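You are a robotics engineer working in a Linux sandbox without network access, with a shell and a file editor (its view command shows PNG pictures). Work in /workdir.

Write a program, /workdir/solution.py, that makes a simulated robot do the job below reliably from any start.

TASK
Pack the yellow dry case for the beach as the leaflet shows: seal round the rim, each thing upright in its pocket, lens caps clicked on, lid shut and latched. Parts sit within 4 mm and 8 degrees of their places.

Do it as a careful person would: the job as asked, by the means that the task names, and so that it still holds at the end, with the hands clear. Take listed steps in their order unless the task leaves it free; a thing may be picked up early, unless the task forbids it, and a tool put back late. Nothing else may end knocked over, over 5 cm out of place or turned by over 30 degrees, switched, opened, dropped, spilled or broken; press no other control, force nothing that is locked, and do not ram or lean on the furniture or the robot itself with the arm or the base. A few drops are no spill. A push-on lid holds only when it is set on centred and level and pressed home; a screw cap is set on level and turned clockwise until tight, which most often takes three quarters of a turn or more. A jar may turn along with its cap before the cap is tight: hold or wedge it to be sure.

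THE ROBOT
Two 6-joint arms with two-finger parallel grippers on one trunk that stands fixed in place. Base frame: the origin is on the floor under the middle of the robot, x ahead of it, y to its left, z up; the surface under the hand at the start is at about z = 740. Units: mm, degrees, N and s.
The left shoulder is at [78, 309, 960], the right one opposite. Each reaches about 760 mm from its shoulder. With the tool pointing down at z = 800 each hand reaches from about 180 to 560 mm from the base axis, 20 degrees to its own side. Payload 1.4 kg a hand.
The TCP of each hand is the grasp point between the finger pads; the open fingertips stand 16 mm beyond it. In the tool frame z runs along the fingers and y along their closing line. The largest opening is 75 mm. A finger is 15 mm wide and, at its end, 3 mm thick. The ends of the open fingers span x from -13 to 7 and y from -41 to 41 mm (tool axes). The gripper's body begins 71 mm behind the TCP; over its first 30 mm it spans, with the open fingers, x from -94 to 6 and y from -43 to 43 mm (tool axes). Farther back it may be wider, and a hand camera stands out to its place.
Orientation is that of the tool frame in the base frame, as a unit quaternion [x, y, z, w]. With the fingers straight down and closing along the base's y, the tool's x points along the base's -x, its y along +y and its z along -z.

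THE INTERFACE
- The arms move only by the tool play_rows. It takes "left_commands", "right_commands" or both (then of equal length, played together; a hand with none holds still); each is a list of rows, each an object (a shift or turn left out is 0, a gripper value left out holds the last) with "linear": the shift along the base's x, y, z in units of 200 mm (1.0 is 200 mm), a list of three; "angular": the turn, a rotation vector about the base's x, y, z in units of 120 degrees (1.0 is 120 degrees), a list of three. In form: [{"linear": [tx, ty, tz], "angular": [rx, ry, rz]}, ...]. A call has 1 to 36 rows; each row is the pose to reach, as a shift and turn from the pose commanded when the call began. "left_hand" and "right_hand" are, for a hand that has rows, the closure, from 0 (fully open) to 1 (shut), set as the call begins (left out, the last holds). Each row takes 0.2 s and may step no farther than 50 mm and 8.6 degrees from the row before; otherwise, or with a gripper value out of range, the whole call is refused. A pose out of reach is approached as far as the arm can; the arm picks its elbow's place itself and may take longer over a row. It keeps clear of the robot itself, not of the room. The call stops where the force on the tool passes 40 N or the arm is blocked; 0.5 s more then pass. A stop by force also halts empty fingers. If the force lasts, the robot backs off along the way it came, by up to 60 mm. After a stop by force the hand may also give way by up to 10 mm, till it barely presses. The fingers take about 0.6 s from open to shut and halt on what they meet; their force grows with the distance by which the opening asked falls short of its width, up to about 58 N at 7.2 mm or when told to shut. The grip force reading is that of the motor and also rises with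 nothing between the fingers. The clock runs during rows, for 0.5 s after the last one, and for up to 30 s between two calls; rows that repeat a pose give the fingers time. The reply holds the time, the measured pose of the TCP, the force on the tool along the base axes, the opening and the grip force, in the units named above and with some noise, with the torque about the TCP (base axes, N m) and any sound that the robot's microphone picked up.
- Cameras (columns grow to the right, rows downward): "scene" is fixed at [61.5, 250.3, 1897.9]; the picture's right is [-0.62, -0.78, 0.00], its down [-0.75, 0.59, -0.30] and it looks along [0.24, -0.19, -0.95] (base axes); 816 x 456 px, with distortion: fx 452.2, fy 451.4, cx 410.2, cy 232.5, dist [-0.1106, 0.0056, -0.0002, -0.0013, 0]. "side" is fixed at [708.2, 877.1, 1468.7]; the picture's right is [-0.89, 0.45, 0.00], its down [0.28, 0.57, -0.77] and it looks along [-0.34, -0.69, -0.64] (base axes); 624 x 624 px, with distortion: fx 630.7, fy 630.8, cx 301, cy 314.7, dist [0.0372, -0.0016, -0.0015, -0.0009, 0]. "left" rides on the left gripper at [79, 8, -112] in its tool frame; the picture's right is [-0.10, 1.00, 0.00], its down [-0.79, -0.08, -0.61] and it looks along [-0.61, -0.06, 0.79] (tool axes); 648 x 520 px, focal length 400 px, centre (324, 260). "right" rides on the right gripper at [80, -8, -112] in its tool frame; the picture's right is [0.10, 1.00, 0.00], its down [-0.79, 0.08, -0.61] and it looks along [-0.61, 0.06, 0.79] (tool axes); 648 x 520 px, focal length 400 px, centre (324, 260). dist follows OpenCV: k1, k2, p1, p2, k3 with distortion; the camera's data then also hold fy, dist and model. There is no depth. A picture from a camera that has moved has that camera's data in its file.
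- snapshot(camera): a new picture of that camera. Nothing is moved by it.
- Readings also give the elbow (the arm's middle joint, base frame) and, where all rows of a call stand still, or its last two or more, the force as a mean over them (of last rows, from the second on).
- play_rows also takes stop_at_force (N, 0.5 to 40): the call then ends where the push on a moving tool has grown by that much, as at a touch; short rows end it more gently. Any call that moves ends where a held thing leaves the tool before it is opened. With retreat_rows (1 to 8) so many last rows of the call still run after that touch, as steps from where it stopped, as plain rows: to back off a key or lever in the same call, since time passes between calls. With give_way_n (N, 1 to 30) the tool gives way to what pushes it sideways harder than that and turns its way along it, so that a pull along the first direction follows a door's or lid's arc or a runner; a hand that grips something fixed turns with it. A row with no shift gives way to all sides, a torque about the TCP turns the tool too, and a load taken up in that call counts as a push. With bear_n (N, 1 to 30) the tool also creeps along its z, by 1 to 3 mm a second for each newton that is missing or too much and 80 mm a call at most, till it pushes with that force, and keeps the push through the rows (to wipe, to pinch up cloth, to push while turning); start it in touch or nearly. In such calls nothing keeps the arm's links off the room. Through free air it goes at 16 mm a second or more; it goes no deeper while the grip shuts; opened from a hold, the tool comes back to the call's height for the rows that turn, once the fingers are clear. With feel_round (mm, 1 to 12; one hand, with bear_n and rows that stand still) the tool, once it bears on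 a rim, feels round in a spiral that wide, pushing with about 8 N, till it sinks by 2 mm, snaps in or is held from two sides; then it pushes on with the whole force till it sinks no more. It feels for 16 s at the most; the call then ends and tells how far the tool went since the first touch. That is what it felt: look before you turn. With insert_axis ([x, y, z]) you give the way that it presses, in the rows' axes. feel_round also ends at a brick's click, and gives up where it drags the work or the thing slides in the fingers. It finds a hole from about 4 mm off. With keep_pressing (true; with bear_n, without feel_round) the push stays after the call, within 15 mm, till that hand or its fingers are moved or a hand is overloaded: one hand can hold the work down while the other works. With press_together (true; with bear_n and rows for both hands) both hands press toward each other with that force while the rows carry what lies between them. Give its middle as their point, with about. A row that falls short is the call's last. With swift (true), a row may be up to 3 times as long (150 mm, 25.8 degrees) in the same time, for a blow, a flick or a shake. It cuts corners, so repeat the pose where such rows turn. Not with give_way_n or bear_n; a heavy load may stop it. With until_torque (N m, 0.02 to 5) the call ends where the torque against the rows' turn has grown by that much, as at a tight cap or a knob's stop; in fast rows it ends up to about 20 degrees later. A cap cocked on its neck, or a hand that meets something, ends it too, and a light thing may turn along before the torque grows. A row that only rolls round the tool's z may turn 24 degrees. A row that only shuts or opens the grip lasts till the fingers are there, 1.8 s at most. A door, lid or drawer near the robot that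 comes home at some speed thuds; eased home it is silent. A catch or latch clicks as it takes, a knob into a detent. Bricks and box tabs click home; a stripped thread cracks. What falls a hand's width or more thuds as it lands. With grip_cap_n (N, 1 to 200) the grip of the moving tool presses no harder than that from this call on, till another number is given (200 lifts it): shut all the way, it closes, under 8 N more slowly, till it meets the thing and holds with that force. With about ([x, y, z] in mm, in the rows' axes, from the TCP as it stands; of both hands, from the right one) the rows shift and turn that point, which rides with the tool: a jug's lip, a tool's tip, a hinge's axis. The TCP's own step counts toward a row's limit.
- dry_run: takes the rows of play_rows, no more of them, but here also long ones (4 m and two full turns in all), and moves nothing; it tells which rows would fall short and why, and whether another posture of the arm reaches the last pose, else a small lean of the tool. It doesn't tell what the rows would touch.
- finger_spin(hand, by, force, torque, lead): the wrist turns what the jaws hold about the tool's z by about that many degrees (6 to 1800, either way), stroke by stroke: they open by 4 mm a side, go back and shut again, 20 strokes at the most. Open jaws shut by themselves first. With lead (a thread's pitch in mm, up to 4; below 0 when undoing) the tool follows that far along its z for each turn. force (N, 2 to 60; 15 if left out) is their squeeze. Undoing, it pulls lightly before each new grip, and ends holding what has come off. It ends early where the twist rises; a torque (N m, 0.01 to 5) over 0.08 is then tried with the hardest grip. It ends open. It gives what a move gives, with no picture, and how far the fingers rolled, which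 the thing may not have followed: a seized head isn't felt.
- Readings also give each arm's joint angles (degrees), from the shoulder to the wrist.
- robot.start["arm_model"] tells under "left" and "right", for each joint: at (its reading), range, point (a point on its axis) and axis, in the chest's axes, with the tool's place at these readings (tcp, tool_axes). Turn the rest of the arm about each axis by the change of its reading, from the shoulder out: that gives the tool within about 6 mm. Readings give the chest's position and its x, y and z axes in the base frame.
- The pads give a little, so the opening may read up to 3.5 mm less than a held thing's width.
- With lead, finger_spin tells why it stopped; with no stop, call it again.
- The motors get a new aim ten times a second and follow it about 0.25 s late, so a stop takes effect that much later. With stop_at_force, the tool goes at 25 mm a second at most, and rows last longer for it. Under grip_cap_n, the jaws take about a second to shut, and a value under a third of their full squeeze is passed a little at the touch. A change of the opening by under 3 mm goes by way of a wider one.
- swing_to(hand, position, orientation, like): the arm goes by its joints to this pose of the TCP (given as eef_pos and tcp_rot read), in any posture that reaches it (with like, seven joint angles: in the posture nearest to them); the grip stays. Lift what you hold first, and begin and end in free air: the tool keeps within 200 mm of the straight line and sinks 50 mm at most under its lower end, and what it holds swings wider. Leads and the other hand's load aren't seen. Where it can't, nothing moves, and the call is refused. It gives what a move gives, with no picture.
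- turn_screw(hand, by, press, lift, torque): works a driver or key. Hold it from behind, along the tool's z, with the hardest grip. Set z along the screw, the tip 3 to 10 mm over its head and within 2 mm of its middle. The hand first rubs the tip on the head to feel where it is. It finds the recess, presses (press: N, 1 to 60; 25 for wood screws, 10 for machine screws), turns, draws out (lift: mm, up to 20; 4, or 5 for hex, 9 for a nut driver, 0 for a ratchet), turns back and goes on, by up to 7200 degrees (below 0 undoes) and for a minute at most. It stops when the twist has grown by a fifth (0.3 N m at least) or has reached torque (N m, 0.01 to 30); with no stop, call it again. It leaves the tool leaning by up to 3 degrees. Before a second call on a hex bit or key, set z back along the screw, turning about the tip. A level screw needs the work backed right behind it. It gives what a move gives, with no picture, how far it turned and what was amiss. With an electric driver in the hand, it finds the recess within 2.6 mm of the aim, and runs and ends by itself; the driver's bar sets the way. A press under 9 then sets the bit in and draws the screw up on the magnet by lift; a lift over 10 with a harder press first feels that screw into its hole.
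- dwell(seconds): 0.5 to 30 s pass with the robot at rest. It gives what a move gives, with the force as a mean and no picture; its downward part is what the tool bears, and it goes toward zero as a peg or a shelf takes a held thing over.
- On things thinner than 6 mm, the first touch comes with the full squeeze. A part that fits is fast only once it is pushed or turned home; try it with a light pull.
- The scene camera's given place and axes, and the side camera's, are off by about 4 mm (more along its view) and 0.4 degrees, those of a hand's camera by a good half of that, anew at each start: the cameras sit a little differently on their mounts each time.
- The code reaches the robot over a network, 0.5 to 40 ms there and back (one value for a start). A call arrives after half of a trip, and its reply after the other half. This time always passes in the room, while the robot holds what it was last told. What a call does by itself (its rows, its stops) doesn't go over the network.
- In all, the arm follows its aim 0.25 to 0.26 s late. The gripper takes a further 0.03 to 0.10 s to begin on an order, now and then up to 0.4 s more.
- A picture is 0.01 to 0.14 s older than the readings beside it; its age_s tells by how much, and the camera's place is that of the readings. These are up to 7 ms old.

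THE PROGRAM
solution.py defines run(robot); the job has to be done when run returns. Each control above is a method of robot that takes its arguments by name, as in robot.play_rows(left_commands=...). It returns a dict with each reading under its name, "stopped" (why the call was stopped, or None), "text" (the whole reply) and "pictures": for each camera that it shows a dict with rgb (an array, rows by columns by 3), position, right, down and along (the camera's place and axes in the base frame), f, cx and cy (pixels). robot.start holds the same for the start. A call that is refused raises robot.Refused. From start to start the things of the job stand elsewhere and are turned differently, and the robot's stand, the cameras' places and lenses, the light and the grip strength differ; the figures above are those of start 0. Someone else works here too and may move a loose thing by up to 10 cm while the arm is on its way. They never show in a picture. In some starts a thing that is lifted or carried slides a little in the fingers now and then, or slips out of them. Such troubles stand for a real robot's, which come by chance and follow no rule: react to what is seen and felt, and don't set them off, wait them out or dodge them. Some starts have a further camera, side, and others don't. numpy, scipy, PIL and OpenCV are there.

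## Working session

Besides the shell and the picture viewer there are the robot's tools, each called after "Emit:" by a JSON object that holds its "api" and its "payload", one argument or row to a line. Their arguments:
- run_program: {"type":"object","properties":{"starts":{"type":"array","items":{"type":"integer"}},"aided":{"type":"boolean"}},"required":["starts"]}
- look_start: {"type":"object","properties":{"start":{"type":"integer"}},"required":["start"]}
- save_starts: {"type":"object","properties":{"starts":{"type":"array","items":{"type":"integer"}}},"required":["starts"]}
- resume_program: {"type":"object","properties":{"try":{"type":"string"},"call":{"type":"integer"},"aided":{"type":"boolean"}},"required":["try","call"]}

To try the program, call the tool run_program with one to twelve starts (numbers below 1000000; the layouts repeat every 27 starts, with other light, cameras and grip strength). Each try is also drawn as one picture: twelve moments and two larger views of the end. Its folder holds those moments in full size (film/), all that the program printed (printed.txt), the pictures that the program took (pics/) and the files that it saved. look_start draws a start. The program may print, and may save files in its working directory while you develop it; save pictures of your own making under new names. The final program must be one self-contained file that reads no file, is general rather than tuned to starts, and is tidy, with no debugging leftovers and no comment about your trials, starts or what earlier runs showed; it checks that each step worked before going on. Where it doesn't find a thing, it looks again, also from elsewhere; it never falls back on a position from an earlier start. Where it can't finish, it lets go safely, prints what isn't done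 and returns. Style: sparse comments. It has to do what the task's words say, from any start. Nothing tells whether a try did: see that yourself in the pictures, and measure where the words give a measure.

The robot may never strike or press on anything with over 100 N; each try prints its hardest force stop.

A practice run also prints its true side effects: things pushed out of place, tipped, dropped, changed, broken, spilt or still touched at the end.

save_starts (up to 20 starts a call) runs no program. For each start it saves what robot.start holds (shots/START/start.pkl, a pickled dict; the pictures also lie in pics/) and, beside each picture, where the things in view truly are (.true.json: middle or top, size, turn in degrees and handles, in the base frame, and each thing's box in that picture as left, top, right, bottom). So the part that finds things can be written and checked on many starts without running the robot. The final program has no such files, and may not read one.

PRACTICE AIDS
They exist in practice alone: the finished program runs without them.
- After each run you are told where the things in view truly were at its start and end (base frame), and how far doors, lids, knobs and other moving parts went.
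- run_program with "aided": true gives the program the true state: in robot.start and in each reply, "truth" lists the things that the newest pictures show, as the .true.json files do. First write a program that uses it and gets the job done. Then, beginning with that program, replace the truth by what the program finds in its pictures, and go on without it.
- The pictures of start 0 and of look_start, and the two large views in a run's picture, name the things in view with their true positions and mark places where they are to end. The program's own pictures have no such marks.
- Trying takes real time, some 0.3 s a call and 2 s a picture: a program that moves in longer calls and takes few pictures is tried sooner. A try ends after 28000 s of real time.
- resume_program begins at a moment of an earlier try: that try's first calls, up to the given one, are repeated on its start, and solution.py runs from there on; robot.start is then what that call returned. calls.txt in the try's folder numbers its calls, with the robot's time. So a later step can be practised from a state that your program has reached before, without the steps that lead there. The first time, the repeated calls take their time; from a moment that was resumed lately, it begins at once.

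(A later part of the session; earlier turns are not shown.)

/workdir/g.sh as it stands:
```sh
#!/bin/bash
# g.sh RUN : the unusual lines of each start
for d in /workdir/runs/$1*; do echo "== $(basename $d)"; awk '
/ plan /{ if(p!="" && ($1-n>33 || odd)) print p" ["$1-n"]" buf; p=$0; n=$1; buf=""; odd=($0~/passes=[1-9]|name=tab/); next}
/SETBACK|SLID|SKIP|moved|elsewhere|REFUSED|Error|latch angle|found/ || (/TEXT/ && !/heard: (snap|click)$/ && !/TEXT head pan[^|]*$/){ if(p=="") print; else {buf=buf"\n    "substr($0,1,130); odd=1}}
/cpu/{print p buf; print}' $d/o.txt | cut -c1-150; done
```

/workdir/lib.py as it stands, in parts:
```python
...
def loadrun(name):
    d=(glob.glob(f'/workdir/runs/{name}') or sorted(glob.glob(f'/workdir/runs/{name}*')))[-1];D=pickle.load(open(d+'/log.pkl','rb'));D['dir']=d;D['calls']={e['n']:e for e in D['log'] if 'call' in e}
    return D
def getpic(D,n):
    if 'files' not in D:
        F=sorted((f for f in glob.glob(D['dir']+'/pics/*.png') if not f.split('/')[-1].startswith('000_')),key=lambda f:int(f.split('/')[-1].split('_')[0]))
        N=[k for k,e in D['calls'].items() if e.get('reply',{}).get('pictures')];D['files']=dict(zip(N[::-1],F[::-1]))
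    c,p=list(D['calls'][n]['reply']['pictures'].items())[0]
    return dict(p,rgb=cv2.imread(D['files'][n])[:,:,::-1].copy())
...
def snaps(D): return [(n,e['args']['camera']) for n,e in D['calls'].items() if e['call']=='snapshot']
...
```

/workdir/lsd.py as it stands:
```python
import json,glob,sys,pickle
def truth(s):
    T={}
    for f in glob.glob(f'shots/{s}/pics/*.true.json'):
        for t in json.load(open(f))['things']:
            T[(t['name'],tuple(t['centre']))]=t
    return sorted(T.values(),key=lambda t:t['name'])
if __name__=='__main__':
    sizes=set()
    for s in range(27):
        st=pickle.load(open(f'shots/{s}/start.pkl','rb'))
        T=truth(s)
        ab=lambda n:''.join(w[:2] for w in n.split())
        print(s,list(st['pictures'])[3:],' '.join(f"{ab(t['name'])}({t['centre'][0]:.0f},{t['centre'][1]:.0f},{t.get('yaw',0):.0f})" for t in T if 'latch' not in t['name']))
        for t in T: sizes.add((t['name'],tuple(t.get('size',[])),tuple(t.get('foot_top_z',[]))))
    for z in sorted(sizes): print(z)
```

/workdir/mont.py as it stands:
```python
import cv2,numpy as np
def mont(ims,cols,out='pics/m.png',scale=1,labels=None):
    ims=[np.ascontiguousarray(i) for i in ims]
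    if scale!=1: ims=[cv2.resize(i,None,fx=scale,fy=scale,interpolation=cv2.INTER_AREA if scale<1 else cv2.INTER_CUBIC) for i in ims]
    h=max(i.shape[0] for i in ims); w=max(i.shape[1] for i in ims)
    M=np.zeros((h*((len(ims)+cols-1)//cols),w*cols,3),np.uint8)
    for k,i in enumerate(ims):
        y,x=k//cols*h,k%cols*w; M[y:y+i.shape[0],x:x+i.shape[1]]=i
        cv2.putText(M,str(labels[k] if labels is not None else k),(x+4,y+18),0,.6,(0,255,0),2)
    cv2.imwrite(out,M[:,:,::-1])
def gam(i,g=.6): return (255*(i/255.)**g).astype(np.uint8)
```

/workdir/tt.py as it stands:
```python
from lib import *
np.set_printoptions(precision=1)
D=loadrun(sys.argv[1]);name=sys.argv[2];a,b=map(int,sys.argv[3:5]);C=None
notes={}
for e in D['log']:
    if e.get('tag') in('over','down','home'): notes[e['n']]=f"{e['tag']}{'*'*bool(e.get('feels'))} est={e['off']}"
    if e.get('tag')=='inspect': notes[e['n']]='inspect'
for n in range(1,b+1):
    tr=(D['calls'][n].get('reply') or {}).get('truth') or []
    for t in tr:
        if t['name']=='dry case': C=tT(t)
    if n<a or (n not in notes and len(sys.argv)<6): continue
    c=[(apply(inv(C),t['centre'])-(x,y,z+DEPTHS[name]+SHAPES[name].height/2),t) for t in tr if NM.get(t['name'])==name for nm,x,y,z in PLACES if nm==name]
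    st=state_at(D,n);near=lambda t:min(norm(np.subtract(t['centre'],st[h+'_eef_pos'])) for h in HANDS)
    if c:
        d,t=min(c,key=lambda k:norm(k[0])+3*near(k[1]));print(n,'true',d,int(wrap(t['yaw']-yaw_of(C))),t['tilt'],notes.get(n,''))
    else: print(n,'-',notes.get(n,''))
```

Emit:
{"api": "run_program", "payload": {
  "starts": [162,163,175,176,179,180,183,185,186,188,59,164],
  "aided": true
}}

```text
start 162: the program ran to its end; ended at 1068 s after 552 calls; force stops 0; side effects: none; picture: runs/036_start162/film.png
truly, at the start (base frame, mm): dry case middle [398.0, 46.0, 766.0], turned -91.0 degrees; wide lens middle [245.0, 548.0, 767.0], turned 92.0 degrees; macro lens middle [226.0, 334.0, 771.0], turned 72.0 degrees; spare phone middle [454.0, -234.0, 779.0], turned -86.0 degrees; camera card middle [402.0, -197.0, 762.0], turned -86.0 degrees; camera card middle [408.0, -277.0, 762.0], turned -86.0 degrees; orange power bank middle [305.0, -352.0, 769.0], turned -176.0 degrees; spare battery middle [236.0, -144.0, 766.0], turned -131.0 degrees; spare battery middle [314.0, -295.0, 766.0], turned -33.0 degrees; spare battery middle [235.0, -210.0, 766.0], turned -91.0 degrees; pocket card reader middle [337.0, -180.0, 763.0], turned -18.0 degrees; silica gel canister middle [253.0, -292.0, 763.0], turned 80.0 degrees; case seal middle [451.0, 449.0, 746.0], turned -96.0 degrees; large lens cap middle [207.0, 452.0, 746.0], turned -17.0 degrees; small lens cap middle [212.0, 246.0, 746.0], turned 169.0 degrees; left dry case latch middle [274.0, 117.0, 769.0], turned to 65.0 degrees (shut 0.0, open 65.0)
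truly, at the end (base frame, mm): dry case middle [409.0, 48.0, 766.0], turned -92.0 degrees; wide lens middle [452.0, 130.0, 779.0], turned 15.0 degrees; macro lens middle [372.0, 134.0, 783.0], turned -50.0 degrees; spare phone middle [463.0, 8.0, 785.0], turned -92.0 degrees; camera card middle [351.0, -49.0, 779.0], turned -92.0 degrees; camera card middle [381.0, -50.0, 779.0], turned -92.0 degrees; orange power bank middle [421.0, 31.0, 781.0], turned -92.0 degrees; spare battery middle [367.0, 76.0, 778.0], turned -92.0 degrees; spare battery middle [366.0, 19.0, 778.0], turned -93.0 degrees; spare battery middle [366.0, 47.0, 778.0], turned -92.0 degrees; pocket card reader middle [363.0, -12.0, 775.0], turned -92.0 degrees; silica gel canister middle [417.0, -50.0, 775.0], turned 168.0 degrees; case seal middle [409.0, 49.0, 782.0], turned -92.0 degrees; large lens cap middle [452.0, 130.0, 806.0], turned -33.0 degrees; small lens cap middle [372.0, 134.0, 814.0], turned 62.0 degrees; left dry case latch middle [308.0, 120.0, 787.0], turned to 0.0 degrees (shut 0.0, open 65.0)
truly, parts that move: left dry case latch turns from 0 (shut) to 65 (open) degrees: 65 at the start, 0 to 65 on the way, 0 at the end; dry case lid turns from 0 (shut) to 122 (open) degrees: 122 at the start, -0 to 122 on the way, -0 at the end; right dry case latch turns from 0 (shut) to 65 (open) degrees: 65 at the start, 0.1 to 65 on the way, 0.1 at the end
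The case is packed, shut and latched.

start 163: the program ran to its end; ended at 1676 s after 753 calls; force stops 0; side effects: none; picture: runs/036_start163/film.png
truly, at the start (base frame, mm): dry case middle [518.0, 50.0, 766.0], turned -90.0 degrees; wide lens middle [369.0, 388.0, 767.0], turned -86.0 degrees; macro lens middle [386.0, 308.0, 771.0], turned -125.0 degrees; spare phone middle [604.0, -253.0, 779.0], turned -87.0 degrees; camera card middle [552.0, -216.0, 762.0], turned -87.0 degrees; camera card middle [556.0, -295.0, 762.0], turned -87.0 degrees; orange power bank middle [533.0, -126.0, 769.0], turned -180.0 degrees; spare battery middle [395.0, -397.0, 766.0], turned 116.0 degrees; spare battery middle [340.0, -106.0, 766.0], turned 61.0 degrees; spare battery middle [736.0, -115.0, 766.0], turned -14.0 degrees; pocket card reader middle [342.0, -255.0, 763.0], turned -151.0 degrees; silica gel canister middle [479.0, -222.0, 763.0], turned 0.0 degrees; case seal middle [657.0, 388.0, 746.0], turned -159.0 degrees; large lens cap middle [422.0, 619.0, 746.0], turned -66.0 degrees; small lens cap middle [369.0, 222.0, 746.0], turned 103.0 degrees; left dry case latch middle [392.0, 118.0, 769.0], turned to 65.0 degrees (shut 0.0, open 65.0)
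truly, at the end (base frame, mm): dry case middle [518.0, 50.0, 766.0], turned -90.0 degrees; wide lens middle [557.0, 134.0, 779.0], turned -101.0 degrees; macro lens middle [477.0, 134.0, 783.0], turned 147.0 degrees; spare phone middle [575.0, 13.0, 785.0], turned -90.0 degrees; camera card middle [493.0, -47.0, 779.0], turned -91.0 degrees; camera card middle [463.0, -48.0, 779.0], turned -90.0 degrees; orange power bank middle [530.0, 35.0, 781.0], turned -90.0 degrees; spare battery middle [476.0, 49.0, 778.0], turned 90.0 degrees; spare battery middle [475.0, 78.0, 778.0], turned 89.0 degrees; spare battery middle [475.0, 19.0, 778.0], turned -91.0 degrees; pocket card reader middle [475.0, -12.0, 775.0], turned -90.0 degrees; silica gel canister middle [530.0, -47.0, 775.0], turned 30.0 degrees; case seal middle [519.0, 51.0, 782.0], turned 90.0 degrees; large lens cap middle [557.0, 134.0, 806.0], turned -126.0 degrees; small lens cap middle [477.0, 134.0, 814.0], turned 150.0 degrees; left dry case latch middle [414.0, 119.0, 787.0], turned to 0.0 degrees (shut 0.0, open 65.0)
truly, parts that move: left dry case latch turns from 0 (shut) to 65 (open) degrees: 65 at the start, -0 to 65 on the way, 0 at the end; right dry case latch turns from 0 (shut) to 65 (open) degrees: 65 at the start, 0 to 65 on the way, 0 at the end; dry case lid turns from 0 (shut) to 122 (open) degrees: 122 at the start, -0 to 122 on the way, -0 at the end
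The case is packed, shut and latched.

start 175: the program ran to its end; ended at 992 s after 485 calls; force stops 0; side effects: none; picture: runs/036_start175/film.png
truly, at the start (base frame, mm): dry case middle [414.0, -35.0, 766.0], turned -76.0 degrees; wide lens middle [266.0, 447.0, 767.0], turned 62.0 degrees; macro lens middle [224.0, 24.0, 771.0], turned 153.0 degrees; spare phone middle [505.0, -361.0, 779.0], turned -80.0 degrees; camera card middle [449.0, -330.0, 762.0], turned -80.0 degrees; camera card middle [463.0, -409.0, 762.0], turned -80.0 degrees; orange power bank middle [360.0, -454.0, 769.0], turned 57.0 degrees; spare battery middle [273.0, -236.0, 766.0], turned 88.0 degrees; spare battery middle [337.0, -242.0, 766.0], turned -98.0 degrees; spare battery middle [334.0, -377.0, 766.0], turned -85.0 degrees; pocket card reader middle [226.0, -130.0, 763.0], turned -145.0 degrees; silica gel canister middle [242.0, -299.0, 763.0], turned -147.0 degrees; case seal middle [572.0, 350.0, 746.0], turned 48.0 degrees; large lens cap middle [337.0, 230.0, 746.0], turned -99.0 degrees; small lens cap middle [263.0, 310.0, 746.0], turned -65.0 degrees; left dry case latch middle [276.0, 1.0, 769.0], turned to 65.0 degrees (shut 0.0, open 65.0)
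truly, at the end (base frame, mm): dry case middle [414.0, -35.0, 766.0], turned -76.0 degrees; wide lens middle [433.0, 55.0, 779.0], turned -75.0 degrees; macro lens middle [355.0, 38.0, 783.0], turned 77.0 degrees; spare phone middle [477.0, -58.0, 785.0], turned -77.0 degrees; camera card middle [414.0, -137.0, 779.0], turned -77.0 degrees; camera card middle [383.0, -143.0, 779.0], turned -77.0 degrees; orange power bank middle [430.0, -48.0, 781.0], turned -77.0 degrees; spare battery middle [366.0, -20.0, 778.0], turned 103.0 degrees; spare battery middle [372.0, -47.0, 778.0], turned 104.0 degrees; spare battery middle [380.0, -75.0, 778.0], turned -77.0 degrees; pocket card reader middle [386.0, -107.0, 775.0], turned -76.0 degrees; silica gel canister middle [449.0, -127.0, 775.0], turned 137.0 degrees; case seal middle [414.0, -35.0, 782.0], turned -76.0 degrees; large lens cap middle [433.0, 55.0, 806.0], turned 95.0 degrees; small lens cap middle [355.0, 38.0, 814.0], turned -156.0 degrees; right dry case latch middle [329.0, -126.0, 787.0], turned to 0.0 degrees (shut 0.0, open 65.0)
truly, parts that move: left dry case latch turns from 0 (shut) to 65 (open) degrees: 65 at the start, -0 to 65 on the way, 0 at the end; right dry case latch turns from 0 (shut) to 65 (open) degrees: 65 at the start, -0 to 65 on the way, 0 at the end; dry case lid turns from 0 (shut) to 122 (open) degrees: 122 at the start, -0 to 122 on the way, -0 at the end
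The case is packed, shut and latched.

start 176: the program ran to its end; ended at 775 s after 373 calls; force stops 0; side effects: none; picture: runs/036_start176/film.png
truly, at the start (base frame, mm): dry case middle [390.0, 49.0, 766.0], turned -91.0 degrees; wide lens middle [363.0, 601.0, 767.0], turned 63.0 degrees; macro lens middle [197.0, 82.0, 771.0], turned 81.0 degrees; spare phone middle [434.0, -258.0, 779.0], turned -85.0 degrees; camera card middle [381.0, -223.0, 762.0], turned -85.0 degrees; camera card middle [388.0, -302.0, 762.0], turned -85.0 degrees; orange power bank middle [278.0, -167.0, 769.0], turned -11.0 degrees; spare battery middle [273.0, -357.0, 766.0], turned 20.0 degrees; spare battery middle [214.0, -94.0, 766.0], turned 39.0 degrees; spare battery middle [389.0, -410.0, 766.0], turned -138.0 degrees; pocket card reader middle [210.0, -428.0, 763.0], turned 12.0 degrees; silica gel canister middle [507.0, -307.0, 763.0], turned -92.0 degrees; case seal middle [543.0, 431.0, 746.0], turned 174.0 degrees; large lens cap middle [384.0, 267.0, 746.0], turned 119.0 degrees; small lens cap middle [242.0, 352.0, 746.0], turned -35.0 degrees; right dry case latch middle [264.0, -18.0, 769.0], turned to 65.0 degrees (shut 0.0, open 65.0)
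truly, at the end (base frame, mm): dry case middle [390.0, 49.0, 766.0], turned -91.0 degrees; wide lens middle [363.0, 601.0, 767.0], turned 63.0 degrees; macro lens middle [197.0, 82.0, 771.0], turned 81.0 degrees; spare phone middle [434.0, -258.0, 779.0], turned -85.0 degrees; camera card middle [381.0, -223.0, 762.0], turned -85.0 degrees; camera card middle [388.0, -302.0, 762.0], turned -85.0 degrees; orange power bank middle [278.0, -167.0, 769.0], turned -11.0 degrees; spare battery middle [273.0, -357.0, 766.0], turned 20.0 degrees; spare battery middle [214.0, -94.0, 766.0], turned 39.0 degrees; spare battery middle [389.0, -410.0, 766.0], turned -138.0 degrees; pocket card reader middle [210.0, -428.0, 763.0], turned 12.0 degrees; silica gel canister middle [507.0, -307.0, 763.0], turned -92.0 degrees; case seal middle [592.0, 465.0, 746.0], turned -180.0 degrees; large lens cap middle [384.0, 267.0, 746.0], turned 119.0 degrees; small lens cap middle [242.0, 352.0, 746.0], turned -35.0 degrees; left dry case latch middle [265.0, 118.0, 769.0], turned to 65.0 degrees (shut 0.0, open 65.0)
truly, parts that move: right dry case latch turns from 0 (shut) to 65 (open) degrees: 65 at the start, 65 to 65 on the way, 65 at the end; left dry case latch turns from 0 (shut) to 65 (open) degrees: 65 at the start, 65 to 65 on the way, 65 at the end; dry case lid turns from 0 (shut) to 122 (open) degrees: 122 at the start, 122 to 122 on the way, 122 at the end
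Stopped: the seal does not stay in its place. Not done: seal, wide lens, macro lens, large cap, small cap, power bank, phone, battery, battery, battery, canister, card reader, card, card, lid, latch, latch.

start 179: the program ran to its end; ended at 1098 s after 520 calls; force stops 0; side effects: none; picture: runs/036_start179/film.png
truly, at the start (base frame, mm): dry case middle [417.0, 200.0, 766.0], turned -90.0 degrees; wide lens middle [276.0, 629.0, 767.0], turned 102.0 degrees; macro lens middle [339.0, 387.0, 771.0], turned 136.0 degrees; spare phone middle [568.0, -126.0, 779.0], turned -87.0 degrees; camera card middle [516.0, -89.0, 762.0], turned -87.0 degrees; camera card middle [520.0, -168.0, 762.0], turned -87.0 degrees; orange power bank middle [403.0, -19.0, 769.0], turned 106.0 degrees; spare battery middle [501.0, 22.0, 766.0], turned 72.0 degrees; spare battery middle [267.0, -204.0, 766.0], turned 44.0 degrees; spare battery middle [375.0, -170.0, 766.0], turned -82.0 degrees; pocket card reader middle [444.0, -198.0, 763.0], turned -86.0 degrees; silica gel canister middle [332.0, -22.0, 763.0], turned 141.0 degrees; case seal middle [597.0, 590.0, 746.0], turned 81.0 degrees; large lens cap middle [408.0, 652.0, 746.0], turned 113.0 degrees; small lens cap middle [225.0, 248.0, 746.0], turned -145.0 degrees; left dry case latch middle [292.0, 268.0, 769.0], turned to 65.0 degrees (shut 0.0, open 65.0)
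truly, at the end (base frame, mm): dry case middle [416.0, 201.0, 766.0], turned -91.0 degrees; wide lens middle [456.0, 284.0, 779.0], turned 26.0 degrees; macro lens middle [376.0, 286.0, 783.0], turned 46.0 degrees; spare phone middle [472.0, 164.0, 785.0], turned -90.0 degrees; camera card middle [358.0, 104.0, 779.0], turned -91.0 degrees; camera card middle [390.0, 103.0, 779.0], turned -91.0 degrees; orange power bank middle [427.0, 186.0, 781.0], turned 89.0 degrees; spare battery middle [373.0, 229.0, 778.0], turned 89.0 degrees; spare battery middle [372.0, 171.0, 778.0], turned -91.0 degrees; spare battery middle [372.0, 199.0, 778.0], turned -91.0 degrees; pocket card reader middle [372.0, 141.0, 775.0], turned -90.0 degrees; silica gel canister middle [427.0, 104.0, 775.0], turned 51.0 degrees; case seal middle [417.0, 201.0, 782.0], turned 89.0 degrees; large lens cap middle [456.0, 284.0, 806.0], turned -127.0 degrees; small lens cap middle [376.0, 286.0, 814.0], turned -113.0 degrees; left dry case latch middle [312.0, 270.0, 787.0], turned to 0.0 degrees (shut 0.0, open 65.0)
truly, parts that move: left dry case latch turns from 0 (shut) to 65 (open) degrees: 65 at the start, 0 to 65 on the way, 0 at the end; dry case lid turns from 0 (shut) to 122 (open) degrees: 122 at the start, -0 to 122 on the way, -0 at the end; right dry case latch turns from 0 (shut) to 65 (open) degrees: 65 at the start, 0.1 to 65 on the way, 0.1 at the end
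The case is packed, shut and latched.

start 180: the program ran to its end; ended at 1067 s after 490 calls; force stops 0; side effects: none; picture: runs/036_start180/film.png
truly, at the start (base frame, mm): dry case middle [466.0, 30.0, 766.0], turned -2.0 degrees; wide lens middle [283.0, 358.0, 767.0], turned -41.0 degrees; macro lens middle [289.0, 199.0, 771.0], turned -40.0 degrees; spare phone middle [548.0, -245.0, 779.0], turned -71.0 degrees; camera card middle [487.0, -223.0, 762.0], turned -71.0 degrees; camera card middle [514.0, -299.0, 762.0], turned -71.0 degrees; orange power bank middle [408.0, -271.0, 769.0], turned -67.0 degrees; spare battery middle [310.0, -405.0, 766.0], turned -88.0 degrees; spare battery middle [244.0, -257.0, 766.0], turned -111.0 degrees; spare battery middle [276.0, -75.0, 766.0], turned -148.0 degrees; pocket card reader middle [256.0, -482.0, 763.0], turned -4.0 degrees; silica gel canister middle [383.0, -426.0, 763.0], turned 125.0 degrees; case seal middle [512.0, 324.0, 746.0], turned 93.0 degrees; large lens cap middle [289.0, 560.0, 746.0], turned -110.0 degrees; small lens cap middle [225.0, 115.0, 746.0], turned -80.0 degrees; dry case lid middle [473.0, 209.0, 859.0], turned to 122.0 degrees (shut 0.0, open 122.0)
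truly, at the end (base frame, mm): dry case middle [466.0, 30.0, 766.0], turned -2.0 degrees; wide lens middle [384.0, 73.0, 779.0], turned -28.0 degrees; macro lens middle [381.0, -8.0, 783.0], turned -72.0 degrees; spare phone middle [507.0, 84.0, 785.0], turned -2.0 degrees; camera card middle [562.0, -29.0, 779.0], turned -3.0 degrees; camera card middle [564.0, 3.0, 779.0], turned -2.0 degrees; orange power bank middle [482.0, 41.0, 781.0], turned -2.0 degrees; spare battery middle [438.0, -13.0, 778.0], turned -3.0 degrees; spare battery middle [467.0, -13.0, 778.0], turned 178.0 degrees; spare battery middle [496.0, -14.0, 778.0], turned -2.0 degrees; pocket card reader middle [526.0, -16.0, 775.0], turned -3.0 degrees; silica gel canister middle [564.0, 37.0, 775.0], turned 153.0 degrees; case seal middle [465.0, 30.0, 782.0], turned 178.0 degrees; large lens cap middle [384.0, 73.0, 806.0], turned 173.0 degrees; small lens cap middle [381.0, -8.0, 814.0], turned -97.0 degrees; left dry case latch middle [394.0, -72.0, 787.0], turned to 0.0 degrees (shut 0.0, open 65.0)
truly, parts that move: dry case lid turns from 0 (shut) to 122 (open) degrees: 122 at the start, -0 to 122 on the way, -0 at the end; left dry case latch turns from 0 (shut) to 65 (open) degrees: 65 at the start, 0 to 65 on the way, 0 at the end; right dry case latch turns from 0 (shut) to 65 (open) degrees: 65 at the start, 0 to 65 on the way, 0 at the end
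The case is packed, shut and latched.

start 183: the program ran to its end; ended at 1177 s after 571 calls; force stops 0; side effects: none; picture: runs/036_start183/film.png
truly, at the start (base frame, mm): dry case middle [493.0, 3.0, 766.0], turned -94.0 degrees; wide lens middle [411.0, 486.0, 767.0], turned 101.0 degrees; macro lens middle [329.0, 122.0, 771.0], turned -63.0 degrees; spare phone middle [604.0, -322.0, 779.0], turned -71.0 degrees; camera card middle [544.0, -300.0, 762.0], turned -71.0 degrees; camera card middle [569.0, -376.0, 762.0], turned -71.0 degrees; orange power bank middle [411.0, -282.0, 769.0], turned -12.0 degrees; spare battery middle [442.0, -490.0, 766.0], turned -86.0 degrees; spare battery middle [546.0, -181.0, 766.0], turned -25.0 degrees; spare battery middle [394.0, -377.0, 766.0], turned 55.0 degrees; pocket card reader middle [399.0, -193.0, 763.0], turned 65.0 degrees; silica gel canister middle [327.0, -158.0, 763.0], turned -130.0 degrees; case seal middle [708.0, 346.0, 746.0], turned -105.0 degrees; large lens cap middle [334.0, 227.0, 746.0], turned -53.0 degrees; small lens cap middle [486.0, 244.0, 746.0], turned 116.0 degrees; left dry case latch middle [372.0, 79.0, 769.0], turned to 65.0 degrees (shut 0.0, open 65.0)
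truly, at the end (base frame, mm): dry case middle [493.0, 4.0, 766.0], turned -94.0 degrees; wide lens middle [539.0, 85.0, 779.0], turned -144.0 degrees; macro lens middle [459.0, 90.0, 783.0], turned -82.0 degrees; spare phone middle [546.0, -37.0, 785.0], turned -94.0 degrees; camera card middle [464.0, -92.0, 779.0], turned -94.0 degrees; camera card middle [430.0, -91.0, 779.0], turned -94.0 degrees; orange power bank middle [504.0, -13.0, 781.0], turned 86.0 degrees; spare battery middle [449.0, 6.0, 778.0], turned 86.0 degrees; spare battery middle [448.0, -24.0, 778.0], turned 86.0 degrees; spare battery middle [451.0, 34.0, 778.0], turned 87.0 degrees; pocket card reader middle [446.0, -56.0, 775.0], turned 86.0 degrees; silica gel canister middle [499.0, -94.0, 775.0], turned 151.0 degrees; case seal middle [494.0, 4.0, 782.0], turned -94.0 degrees; large lens cap middle [539.0, 85.0, 806.0], turned -102.0 degrees; small lens cap middle [459.0, 90.0, 814.0], turned -113.0 degrees; right dry case latch middle [384.0, -57.0, 787.0], turned to 0.0 degrees (shut 0.0, open 65.0)
truly, parts that move: left dry case latch turns from 0 (shut) to 65 (open) degrees: 65 at the start, 0 to 65 on the way, 0 at the end; right dry case latch turns from 0 (shut) to 65 (open) degrees: 65 at the start, 0 to 65 on the way, 0 at the end; dry case lid turns from 0 (shut) to 122 (open) degrees: 122 at the start, -0 to 122 on the way, -0 at the end
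The case is packed, shut and latched.

start 185: the program ran to its end; ended at 1113 s after 537 calls; force stops 0; side effects: none; picture: runs/036_start185/film.png
truly, at the start (base frame, mm): dry case middle [523.0, 171.0, 766.0], turned -88.0 degrees; wide lens middle [376.0, 642.0, 767.0], turned -85.0 degrees; macro lens middle [342.0, 245.0, 771.0], turned -167.0 degrees; spare phone middle [603.0, -184.0, 779.0], turned -88.0 degrees; camera card middle [551.0, -146.0, 762.0], turned -88.0 degrees; camera card middle [555.0, -226.0, 762.0], turned -88.0 degrees; orange power bank middle [367.0, 13.0, 769.0], turned 71.0 degrees; spare battery middle [406.0, -159.0, 766.0], turned 165.0 degrees; spare battery middle [348.0, -175.0, 766.0], turned -23.0 degrees; spare battery middle [559.0, -58.0, 766.0], turned -96.0 degrees; pocket card reader middle [479.0, -248.0, 763.0], turned 37.0 degrees; silica gel canister middle [435.0, -111.0, 763.0], turned 90.0 degrees; case seal middle [607.0, 540.0, 746.0], turned 37.0 degrees; large lens cap middle [358.0, 435.0, 746.0], turned 16.0 degrees; small lens cap middle [354.0, 340.0, 746.0], turned -125.0 degrees; left dry case latch middle [395.0, 235.0, 769.0], turned to 65.0 degrees (shut 0.0, open 65.0)
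truly, at the end (base frame, mm): dry case middle [522.0, 172.0, 766.0], turned -89.0 degrees; wide lens middle [560.0, 256.0, 779.0], turned -114.0 degrees; macro lens middle [479.0, 255.0, 783.0], turned 104.0 degrees; spare phone middle [579.0, 136.0, 785.0], turned -88.0 degrees; camera card middle [501.0, 74.0, 779.0], turned -88.0 degrees; camera card middle [470.0, 73.0, 779.0], turned -89.0 degrees; orange power bank middle [535.0, 156.0, 781.0], turned -88.0 degrees; spare battery middle [478.0, 168.0, 778.0], turned 91.0 degrees; spare battery middle [477.0, 197.0, 778.0], turned 91.0 degrees; spare battery middle [480.0, 139.0, 778.0], turned -89.0 degrees; pocket card reader middle [481.0, 109.0, 775.0], turned 92.0 degrees; silica gel canister middle [537.0, 74.0, 775.0], turned 91.0 degrees; case seal middle [522.0, 172.0, 782.0], turned -89.0 degrees; large lens cap middle [560.0, 256.0, 806.0], turned 63.0 degrees; small lens cap middle [479.0, 255.0, 814.0], turned -93.0 degrees; left dry case latch middle [416.0, 237.0, 787.0], turned to 0.0 degrees (shut 0.0, open 65.0)
truly, parts that move: left dry case latch turns from 0 (shut) to 65 (open) degrees: 65 at the start, 0 to 65 on the way, 0 at the end; right dry case latch turns from 0 (shut) to 65 (open) degrees: 65 at the start, 0 to 65 on the way, 0 at the end; dry case lid turns from 0 (shut) to 122 (open) degrees: 122 at the start, -0 to 122 on the way, -0 at the end
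The case is packed, shut and latched.

start 186: the program ran to its end; ended at 1218 s after 574 calls; force stops 0; side effects: none; picture: runs/036_start186/film.png
truly, at the start (base frame, mm): dry case middle [506.0, 125.0, 766.0], turned -85.0 degrees; wide lens middle [420.0, 453.0, 767.0], turned 116.0 degrees; macro lens middle [444.0, 550.0, 771.0], turned 115.0 degrees; spare phone middle [564.0, -220.0, 779.0], turned -90.0 degrees; camera card middle [514.0, -180.0, 762.0], turned -90.0 degrees; camera card middle [514.0, -260.0, 762.0], turned -90.0 degrees; orange power bank middle [342.0, -204.0, 769.0], turned -139.0 degrees; spare battery middle [294.0, -367.0, 766.0], turned 4.0 degrees; spare battery middle [453.0, -66.0, 766.0], turned 119.0 degrees; spare battery middle [457.0, -263.0, 766.0], turned 4.0 degrees; pocket card reader middle [359.0, -294.0, 763.0], turned 179.0 degrees; silica gel canister middle [550.0, -88.0, 763.0], turned 112.0 degrees; case seal middle [619.0, 469.0, 746.0], turned -102.0 degrees; large lens cap middle [398.0, 355.0, 746.0], turned -179.0 degrees; small lens cap middle [327.0, 223.0, 746.0], turned -108.0 degrees; left dry case latch middle [376.0, 182.0, 769.0], turned to 65.0 degrees (shut 0.0, open 65.0)
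truly, at the end (base frame, mm): dry case middle [507.0, 126.0, 766.0], turned -85.0 degrees; wide lens middle [540.0, 213.0, 779.0], turned -149.0 degrees; macro lens middle [460.0, 205.0, 783.0], turned -74.0 degrees; spare phone middle [565.0, 92.0, 785.0], turned -85.0 degrees; camera card middle [491.0, 27.0, 779.0], turned -85.0 degrees; camera card middle [460.0, 23.0, 779.0], turned -85.0 degrees; orange power bank middle [521.0, 110.0, 781.0], turned -85.0 degrees; spare battery middle [467.0, 92.0, 778.0], turned 95.0 degrees; spare battery middle [462.0, 148.0, 778.0], turned 95.0 degrees; spare battery middle [463.0, 119.0, 778.0], turned 95.0 degrees; pocket card reader middle [469.0, 60.0, 775.0], turned 95.0 degrees; silica gel canister middle [527.0, 30.0, 775.0], turned 94.0 degrees; case seal middle [508.0, 125.0, 782.0], turned -85.0 degrees; large lens cap middle [540.0, 213.0, 806.0], turned -129.0 degrees; small lens cap middle [460.0, 205.0, 814.0], turned -73.0 degrees; left dry case latch middle [397.0, 184.0, 787.0], turned to 0.0 degrees (shut 0.0, open 65.0)
truly, parts that move: left dry case latch turns from 0 (shut) to 65 (open) degrees: 65 at the start, -0 to 65 on the way, 0 at the end; right dry case latch turns from 0 (shut) to 65 (open) degrees: 65 at the start, 0 to 65 on the way, 0 at the end; dry case lid turns from 0 (shut) to 122 (open) degrees: 122 at the start, -0 to 122 on the way, -0 at the end
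The case is packed, shut and latched.

start 188: the program ran to its end; ended at 1223 s after 571 calls; force stops 0; side effects: none; picture: runs/036_start188/film.png
truly, at the start (base frame, mm): dry case middle [488.0, 43.0, 766.0], turned -89.0 degrees; wide lens middle [392.0, 480.0, 767.0], turned -178.0 degrees; macro lens middle [678.0, 194.0, 771.0], turned -24.0 degrees; spare phone middle [657.0, -236.0, 779.0], turned -93.0 degrees; camera card middle [609.0, -193.0, 762.0], turned -93.0 degrees; camera card middle [605.0, -273.0, 762.0], turned -93.0 degrees; orange power bank middle [529.0, -241.0, 769.0], turned -100.0 degrees; spare battery middle [471.0, -366.0, 766.0], turned 108.0 degrees; spare battery middle [453.0, -293.0, 766.0], turned -171.0 degrees; spare battery middle [343.0, 146.0, 766.0], turned -26.0 degrees; pocket card reader middle [321.0, -244.0, 763.0], turned -16.0 degrees; silica gel canister middle [352.0, -402.0, 763.0], turned -56.0 degrees; case seal middle [678.0, 404.0, 746.0], turned 153.0 degrees; large lens cap middle [438.0, 384.0, 746.0], turned 88.0 degrees; small lens cap middle [428.0, 256.0, 746.0], turned 59.0 degrees; left dry case latch middle [362.0, 108.0, 769.0], turned to 65.0 degrees (shut 0.0, open 65.0)
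truly, at the end (base frame, mm): dry case middle [489.0, 43.0, 766.0], turned -89.0 degrees; wide lens middle [527.0, 127.0, 779.0], turned 48.0 degrees; macro lens middle [448.0, 126.0, 783.0], turned -41.0 degrees; spare phone middle [546.0, 7.0, 785.0], turned -89.0 degrees; camera card middle [436.0, -56.0, 779.0], turned -89.0 degrees; camera card middle [466.0, -55.0, 779.0], turned -89.0 degrees; orange power bank middle [502.0, 28.0, 781.0], turned -89.0 degrees; spare battery middle [446.0, 41.0, 778.0], turned -88.0 degrees; spare battery middle [446.0, 11.0, 778.0], turned -89.0 degrees; spare battery middle [446.0, 69.0, 778.0], turned -88.0 degrees; pocket card reader middle [448.0, -20.0, 775.0], turned -89.0 degrees; silica gel canister middle [502.0, -55.0, 775.0], turned -25.0 degrees; case seal middle [489.0, 43.0, 782.0], turned 91.0 degrees; large lens cap middle [527.0, 127.0, 806.0], turned -45.0 degrees; small lens cap middle [448.0, 126.0, 814.0], turned -76.0 degrees; left dry case latch middle [384.0, 109.0, 787.0], turned to 0.0 degrees (shut 0.0, open 65.0)
truly, parts that move: left dry case latch turns from 0 (shut) to 65 (open) degrees: 65 at the start, 0 to 65 on the way, 0 at the end; right dry case latch turns from 0 (shut) to 65 (open) degrees: 65 at the start, 0.1 to 65 on the way, 0.1 at the end; dry case lid turns from 0 (shut) to 122 (open) degrees: 122 at the start, -0 to 122 on the way, -0 at the end
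The case is packed, shut and latched.

start 59: the program ran to its end; ended at 1120 s after 495 calls; force stops 0; side effects: none; picture: runs/036_start59/film.png
truly, at the start (base frame, mm): dry case middle [468.0, 100.0, 766.0], turned -90.0 degrees; wide lens middle [309.0, 238.0, 767.0], turned 27.0 degrees; macro lens middle [340.0, 532.0, 771.0], turned 90.0 degrees; spare phone middle [601.0, -167.0, 779.0], turned -111.0 degrees; camera card middle [568.0, -112.0, 762.0], turned -111.0 degrees; camera card middle [540.0, -187.0, 762.0], turned -111.0 degrees; orange power bank middle [475.0, -132.0, 769.0], turned -83.0 degrees; spare battery middle [336.0, -274.0, 766.0], turned -139.0 degrees; spare battery middle [285.0, 158.0, 766.0], turned 92.0 degrees; spare battery middle [526.0, -341.0, 766.0], turned -147.0 degrees; pocket card reader middle [298.0, -180.0, 763.0], turned 179.0 degrees; silica gel canister middle [438.0, -273.0, 763.0], turned -104.0 degrees; case seal middle [571.0, 443.0, 746.0], turned 33.0 degrees; large lens cap middle [307.0, 633.0, 746.0], turned 161.0 degrees; small lens cap middle [302.0, -2.0, 746.0], turned -17.0 degrees; left dry case latch middle [342.0, 168.0, 769.0], turned to 65.0 degrees (shut 0.0, open 65.0)
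truly, at the end (base frame, mm): dry case middle [467.0, 100.0, 766.0], turned -90.0 degrees; wide lens middle [507.0, 183.0, 779.0], turned -93.0 degrees; macro lens middle [428.0, 184.0, 783.0], turned 0.0 degrees; spare phone middle [523.0, 61.0, 785.0], turned -90.0 degrees; camera card middle [411.0, 3.0, 779.0], turned -90.0 degrees; camera card middle [444.0, 2.0, 779.0], turned -90.0 degrees; orange power bank middle [480.0, 85.0, 781.0], turned -90.0 degrees; spare battery middle [425.0, 99.0, 778.0], turned -90.0 degrees; spare battery middle [423.0, 127.0, 778.0], turned 88.0 degrees; spare battery middle [425.0, 70.0, 778.0], turned -91.0 degrees; pocket card reader middle [425.0, 39.0, 775.0], turned 90.0 degrees; silica gel canister middle [479.0, 3.0, 775.0], turned 137.0 degrees; case seal middle [468.0, 100.0, 782.0], turned 90.0 degrees; large lens cap middle [507.0, 183.0, 806.0], turned -139.0 degrees; small lens cap middle [428.0, 184.0, 814.0], turned 148.0 degrees; left dry case latch middle [363.0, 168.0, 787.0], turned to 0.0 degrees (shut 0.0, open 65.0)
truly, parts that move: left dry case latch turns from 0 (shut) to 65 (open) degrees: 65 at the start, -0 to 65 on the way, 0 at the end; dry case lid turns from 0 (shut) to 122 (open) degrees: 122 at the start, -0 to 122 on the way, -0 at the end; right dry case latch turns from 0 (shut) to 65 (open) degrees: 65 at the start, 0 to 65 on the way, 0 at the end
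The case is packed, shut and latched.

start 164: the program ran to its end; ended at 1149 s after 542 calls; force stops 0; side effects: none; picture: runs/036_start164/film.png
truly, at the start (base frame, mm): dry case middle [467.0, 100.0, 766.0], turned -90.0 degrees; wide lens middle [402.0, 665.0, 767.0], turned -75.0 degrees; macro lens middle [609.0, 536.0, 771.0], turned 83.0 degrees; spare phone middle [573.0, -228.0, 779.0], turned -94.0 degrees; camera card middle [526.0, -185.0, 762.0], turned -94.0 degrees; camera card middle [520.0, -265.0, 762.0], turned -94.0 degrees; orange power bank middle [390.0, -133.0, 769.0], turned -49.0 degrees; spare battery middle [358.0, -385.0, 766.0], turned 20.0 degrees; spare battery middle [644.0, -166.0, 766.0], turned 104.0 degrees; spare battery middle [345.0, -212.0, 766.0], turned -91.0 degrees; pocket card reader middle [529.0, -108.0, 763.0], turned -130.0 degrees; silica gel canister middle [308.0, -136.0, 763.0], turned 105.0 degrees; case seal middle [687.0, 349.0, 746.0], turned -1.0 degrees; large lens cap middle [442.0, 419.0, 746.0], turned -90.0 degrees; small lens cap middle [360.0, 558.0, 746.0], turned 71.0 degrees; left dry case latch middle [342.0, 168.0, 769.0], turned to 65.0 degrees (shut 0.0, open 65.0)
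truly, at the end (base frame, mm): dry case middle [468.0, 101.0, 766.0], turned -90.0 degrees; wide lens middle [508.0, 184.0, 779.0], turned -135.0 degrees; macro lens middle [428.0, 185.0, 783.0], turned -37.0 degrees; spare phone middle [524.0, 63.0, 785.0], turned -90.0 degrees; camera card middle [444.0, 4.0, 779.0], turned -90.0 degrees; camera card middle [413.0, 2.0, 779.0], turned -90.0 degrees; orange power bank middle [480.0, 84.0, 781.0], turned -90.0 degrees; spare battery middle [425.0, 128.0, 778.0], turned 90.0 degrees; spare battery middle [425.0, 70.0, 778.0], turned 89.0 degrees; spare battery middle [424.0, 98.0, 778.0], turned -90.0 degrees; pocket card reader middle [425.0, 40.0, 775.0], turned -90.0 degrees; silica gel canister middle [479.0, 4.0, 775.0], turned 28.0 degrees; case seal middle [469.0, 101.0, 782.0], turned -90.0 degrees; large lens cap middle [508.0, 184.0, 806.0], turned 0.0 degrees; small lens cap middle [428.0, 185.0, 814.0], turned 132.0 degrees; left dry case latch middle [364.0, 169.0, 787.0], turned to 0.0 degrees (shut 0.0, open 65.0)
truly, parts that move: left dry case latch turns from 0 (shut) to 65 (open) degrees: 65 at the start, 0 to 65 on the way, 0 at the end; dry case lid turns from 0 (shut) to 122 (open) degrees: 122 at the start, -0 to 122 on the way, -0 at the end; right dry case latch turns from 0 (shut) to 65 (open) degrees: 65 at the start, 0 to 65 on the way, 0 at the end
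The case is packed, shut and latched.
```

```bash
cd /workdir; awk '$1>=40 && $1<=120' runs/036_start176/o.txt | grep -v "TEXT head pan[^|]*$" | cut -c1-150 | head -60; ./g.sh 036_start163 | head -50
```

```text
40 spot name=seal radius=25 merit=1.73 q=0.87/297
42 spot name=wide lens radius=25 merit=1.37 q=0.54/150
42 spot name=macro lens radius=0 merit=1.18 q=0.49/48
42 spot name=large cap radius=0 merit=1.12 q=0.36/113
42 spot name=small cap radius=0 merit=1.08 q=0.36/94
46 spot name=large cap radius=70 merit=1.18 q=0.57/127
49 spot name=large cap radius=70 merit=0
51 spot name=large cap radius=70 merit=0
53 spot name=large cap radius=70 merit=0.55 q=0.13/57
55 spot name=large cap radius=125 merit=0.67 q=0.18/80
57 spot name=large cap radius=130 merit=0.65 q=0.20/103
59 spot name=large cap radius=130 merit=0
61 spot name=large cap radius=130 merit=0
67 spot name=large cap radius=70 merit=0.77 q=0.32/130
70 spot name=large cap radius=70 merit=0
72 spot name=large cap radius=70 merit=0.86 q=0.34/106
74 spot name=large cap radius=130 merit=0
76 spot name=large cap radius=130 merit=0
78 case d=[0. -0.4 0.7 0. -0.2 -0.2] q=0.97/532
78 spot name=large cap radius=130 merit=0.85 q=0.27/82
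81 case d=[1.9 -2.1 -0.1 -0.2 -0.2 -0.1] q=0.87/427
81 spot name=large cap radius=130 merit=0.92 q=0.25/126
83 spot name=large cap radius=130 merit=1.71 q=0.94/84
83 spot name=wide lens radius=0 merit=0.89 q=0.34/102
83 spot name=macro lens radius=0 merit=1.04 q=0.49/30
83 spot name=small cap radius=0 merit=1.19 q=0.41/82
83 spot name=small cap radius=0 merit=1.78 q=0.95/125
87 case d=[-1.8 0.6 -0.4 0.1 0. 0.1] q=0.88/566
87 spot name=macro lens radius=70 merit=1.36 q=0.66/46
87 spot name=wide lens radius=0 merit=1.06 q=0.48/153
87 spot name=large cap radius=0 merit=0.88 q=0.33/121
87 spot name=small cap radius=0 merit=0.88 q=0.33/103
87 ck 
89 plan name=seal hand=left cost=0.9 passes=0 tilt=5
92 spot name=seal radius=0 merit=1.42 q=0.82/297
96 at grip miss=[0.9 0.8 0.9 -0.1 -0.2 -0.2]
97 gripped width=5.3 slid=[-0.3 -0. -1.3 0. 0.1 0. ] force=51.6
100 held name=seal kept=0.82 slid=0.82 d=[1.4 0. 0.5 -0.2 -0.3 0.3] wide=[1.3 0.6 -0.3] q=0.82/176
100 SETBACK why=no clear way for the left arm
112 ck 
114 plan name=seal hand=left cost=0.9 passes=0 tilt=5
116 spot name=seal radius=0 merit=1.39 q=0.82/294
120 at grip miss=[-0.5 -0.4 -0.4 0. -0.2 -0.1]
== 036_start163
55 plan name=seal hand=left cost=0.9 passes=0 tilt=5 [35]
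148 plan name=large cap hand=left cost=1.1 passes=0 tilt=20 [39]
    177 TEXT the left tool went since the first touch: [-1.3, -1.9, -5.4] | stopped in row 3 (left hand): it sank and bears again, or 
187 plan name=small cap hand=left cost=0.8 passes=0 tilt=5 [16]
    192 SETBACK why=the small cap is not in the fingers
203 plan name=small cap hand=left cost=0.8 passes=0 tilt=5 [52]
    231 TEXT the left tool went since the first touch: [0.2, -0.3, -0.5]
335 plan name=battery hand=right cost=1.3 passes=0 tilt=25 [27]
    347 SLID name=battery counts=(86, 84) q=0.91/86
362 plan name=battery hand=right cost=19.2 passes=0 tilt=60 [185]
    409 TEXT the right tool went since the first touch: [-0.9, -0.9, -0.4]
    428 TEXT the right tool went since the first touch: [-0.2, -3.2, -0.2]
    449 TEXT the right tool went since the first touch: [2.9, -4.6, -0.4]
    470 TEXT the right tool went since the first touch: [1.6, -5.2, -0.4]
    491 TEXT the right tool went since the first touch: [-0.4, -1.8, -0.3]
    510 TEXT the right tool went since the first touch: [1.8, -2.7, -0.2]
    531 TEXT the right tool went since the first touch: [-1.2, -9.4, -0.3]
    532 SETBACK why=the battery does not go in
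682 plan name=lid hand=left end=0 yaw=90 tilts=[77.5 40. ] [23]
    697 TEXT heard: thud
731 plan name=latch hand=left end=0 yaw=90 tilts=[17.5 35. ]
753 cpu 89
```

```bash
cd /workdir && export OMP_NUM_THREADS=1 && grep -n "def route" -B22 -A50 src/c_plan.py; awk '$1>=362 && $1<=580 && /held|grip|plan|SLID|spot name=batt|SETB/' runs/036_start163/o.txt | cut -c1-150 | sed -n '1,12p;22,40p';  python3 - 036_start163 battery 362 410 < tt.py
```

```text
94-
95-
96-def hand_solids(T, width=None):
97-    """Given the width that it holds, the fingers are followed closely, with room to let go."""
98-    solids = [Solid(T, (-75, -30, -190), (-15, 30, -80), margin=8), Solid(T, (-95, -62, -110), (8, 62, -50), margin=6),
99-              Solid(T, (-20, -25, -140), (108, 25, -100), margin=8)]
100-    if width is None:
101-        return solids + [Solid(T, (-45, -52, -50), (8, 52, 16), margin=8)]
102-    for (tip, _, _), (root, edge, thick) in zip(FINGER_STEPS, FINGER_STEPS[1:-1]):
103-        for y in (width / 2, -width / 2 - 4 - thick):
104-            solids.append(Solid(T, (edge, y, root), (6, y + 4 + thick, tip)))
105-    return solids
106-
107-
108-def joint_steps(base, a, b, length, turn=7.0):
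109-    """Joint angles from a to b, so dense that the TCP moves at most so far between two."""
110-    T = fk(base, np.linspace(a, b, 9))
111-    steps = np.array([gap(A, B) for A, B in zip(T, T[1:])])
112-    n = 8.4 * max(norm(steps[:, :3], axis=1).max() / length, norm(steps[:, 3:], axis=1).max() / turn)
113-    return np.linspace(a, b, int(max(n, abs(b - a).max() / 10)) + 2)
114-
115-
116:def route(base, start, goal, free):
117-    """Corners of a clear way in joint space, from a lazily checked road map; free(q) gives clearances."""
118-    ends = np.array([start, goal])
119-    end_room, end_place = free(ends), fk(base, ends)[:, :3, 3]
120-
121-    def clear(q):
122-        away = norm(fk(base, q)[:, None, :3, 3] - end_place, axis=2)
123-        return free(q) >= np.minimum(14, (end_room - 2 + 0.06 * away).min(1))
124-
125-    if clear(joint_steps(base, start, goal, 10, 4)).all():
126-        return ends
127-    rng = np.random.default_rng(0)
128-    for count, wide in ((80, 1.0), (250, 2.0)):
129-        nodes = start + rng.uniform(-0.25, 1.25, (count, 1)).clip(0, 1) * (goal - start)
130-        change = (rng.normal(size=(count, 6)) * [6, 8, 12, 10, 6, 14] - [0, 14, 0, 0, 0, 0])
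131-        change *= wide * rng.uniform(0.15, 1.3, (count, 1))
132-        change[:, 3] -= 0.7 * (change[:, 1] + change[:, 2])
133-        nodes = np.clip(nodes + change, JOINT_LOW + [4, 4, 12, 4, 4, 4], JOINT_HIGH - 4)
134-        nodes = np.vstack([ends, nodes[clear(nodes)]])
135-        cost = norm((nodes[:, None] - nodes) * [2, 2, 1.5, 1, 1, 0.6], axis=2) + 5
136-        checked = set()
137-        while len(checked) < 3 * count:
138-            before = dijkstra(cost, indices=1, return_predecessors=True)[1]
139-            if before[0] < 0:
140-                break
141-            way = [0]
142-            while way[-1] != 1:
143-                way.append(before[way[-1]])
144-            for a, b in zip(way, way[1:]):
145-                if (a, b) not in checked:
146-                    checked.add((a, b))
147-                    if not clear(joint_steps(base, nodes[a], nodes[b], 10, 4)).all():
148-                        cost[a, b] = cost[b, a] = 0
149-                        break
150-            else:
151-                return nodes[way]
152-    return None
362 plan name=battery hand=right cost=19.2 passes=0 tilt=60
373 spot name=battery radius=0 merit=1.48 q=0.73/105
377 at grip miss=[0.3 -0.8 1.1 -0.2 -0.2 0.2]
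378 gripped width=38.9 slid=[-1.1 -0. -0.3 -0. -0.2 -0. ] force=50.5
381 held name=battery kept=0.58 slid=0.58 d=[0.7 -0.6 -3.7 0.4 1. -0.5] wide=[0.7 -4.4 0. ] q=0.58/159
392 held name=battery kept=0.58 slid=0.59 d=[0.8 -0.6 -4. 0.5 0.9 -0.6] wide=[0.9 -4.6 0.2] q=0.59/318
395 held name=battery kept=0.6 slid=0.62 d=[0.7 -0.6 -4.5 0.5 -0. -0.5] wide=[2.6 -4.4 -0.8] q=0.59/477
413 held name=battery kept=0.56 slid=0.54 d=[0.8 -0.6 -3.8 0.3 1.3 -0.4] wide=[1.2 -2.8 3.8] q=0.56/159
416 held name=battery kept=0.53 slid=0.54 d=[1.1 -0.6 -4.3 0.1 1.6 -0.4] wide=[1.2 -3.6 3.6] q=0.53/318
432 held name=battery kept=0.54 slid=0.54 d=[1. -0.6 -4.5 -0. 2. -0.2] wide=[1.2 -4.1 3.2] q=0.53/160
435 held name=battery kept=0.44 slid=0.63 d=[0.8 -0.5 -5. 0.1 1.5 -0.4] wide=[4.1 -5. 3.1] q=0.50/322
453 held name=battery kept=0.55 slid=0.56 d=[1.2 -0.6 -4.6 -0.2 2.1 -0.1] wide=[1.3 -4. 3.7] q=0.55/160
549 spot name=battery radius=0 merit=1.44 q=0.69/105
553 at grip miss=[0.1 -0.8 0.1 -0.2 -0.1 0.1]
554 gripped width=17.2 slid=[0.4 -0. -0.2 0. 0. -0. ] force=49.6
557 held name=battery kept=0.88 slid=0.9 d=[-0.5 0.2 0.1 -0.3 -0.5 -0.1] wide=[-0.5 0.2 -0.5] q=0.91/83
559 held name=battery kept=0.9 slid=0.87 d=[-0.3 0.3 -0.1 -0.1 -0.5 0.1] wide=[1.9 -5.1 -2.5] q=0.89/168
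561 held name=battery kept=0.9 slid=0.94 d=[0. 0.1 -0.7 -0.2 -0.7 0.1] wide=[0.5 -1.7 -1. ] q=0.88/273
573 plan name=canister hand=right cost=1.2 passes=0 tilt=20
579 at grip miss=[-0.2 -0.8 -0. -0.1 -0.1 -0.2]
580 gripped width=22.8 slid=[0.1 -0. -0. 0. -0.1 0. ] force=49.8
398 true [-3.  0.  1.] 156 0 over est=[-0.8  0.   2.2 -0.2  0.  -0.1]
399 true [-5.  4.  0.] 156 1 down est=[ 3.2 -2.2 -0.5 -0.6 -1.6  0.4]
403 true [ 0. -1.  3.] 156 1 over est=[-2.9  1.6  3.5 -0.1  0.   0.1]
404 true [-3.  2.  0.] 156 1 down est=[ 0.6 -1.3 -0.  -0.6 -0.9  0.3]
408 true [ 0. -1.  2.] 156 1 over est=[-3.5  1.8  2.5 -0.1  0.3 -0.1]
409 true [-3.  0.  0.] 159 4 down* est=[-2.2 -1.4 -2.3 -1.3 -3.5  2.1]
```

```bash
cd /workdir && export OMP_NUM_THREADS=1 && cat > /tmp/a.py <<'E'
from lib import *
D=loadrun('036_start176');E=loadrun('036_start163')
print([s for s in snaps(E) if 362<s[0]<400])
S=[s[0] for s in snaps(E) if 362<s[0]<400]
mont([gam(getpic(D,n)['rgb']) for n in (89,100)]+[gam(getpic(E,n)['rgb'])[::-1,::-1] for n in S[1:5]],3,'/tmp/m.png',.75)
E
python3 - < /tmp/a.py
```

```text
[(364, 'left'), (373, 'right'), (381, 'right'), (392, 'right'), (395, 'right')]
```

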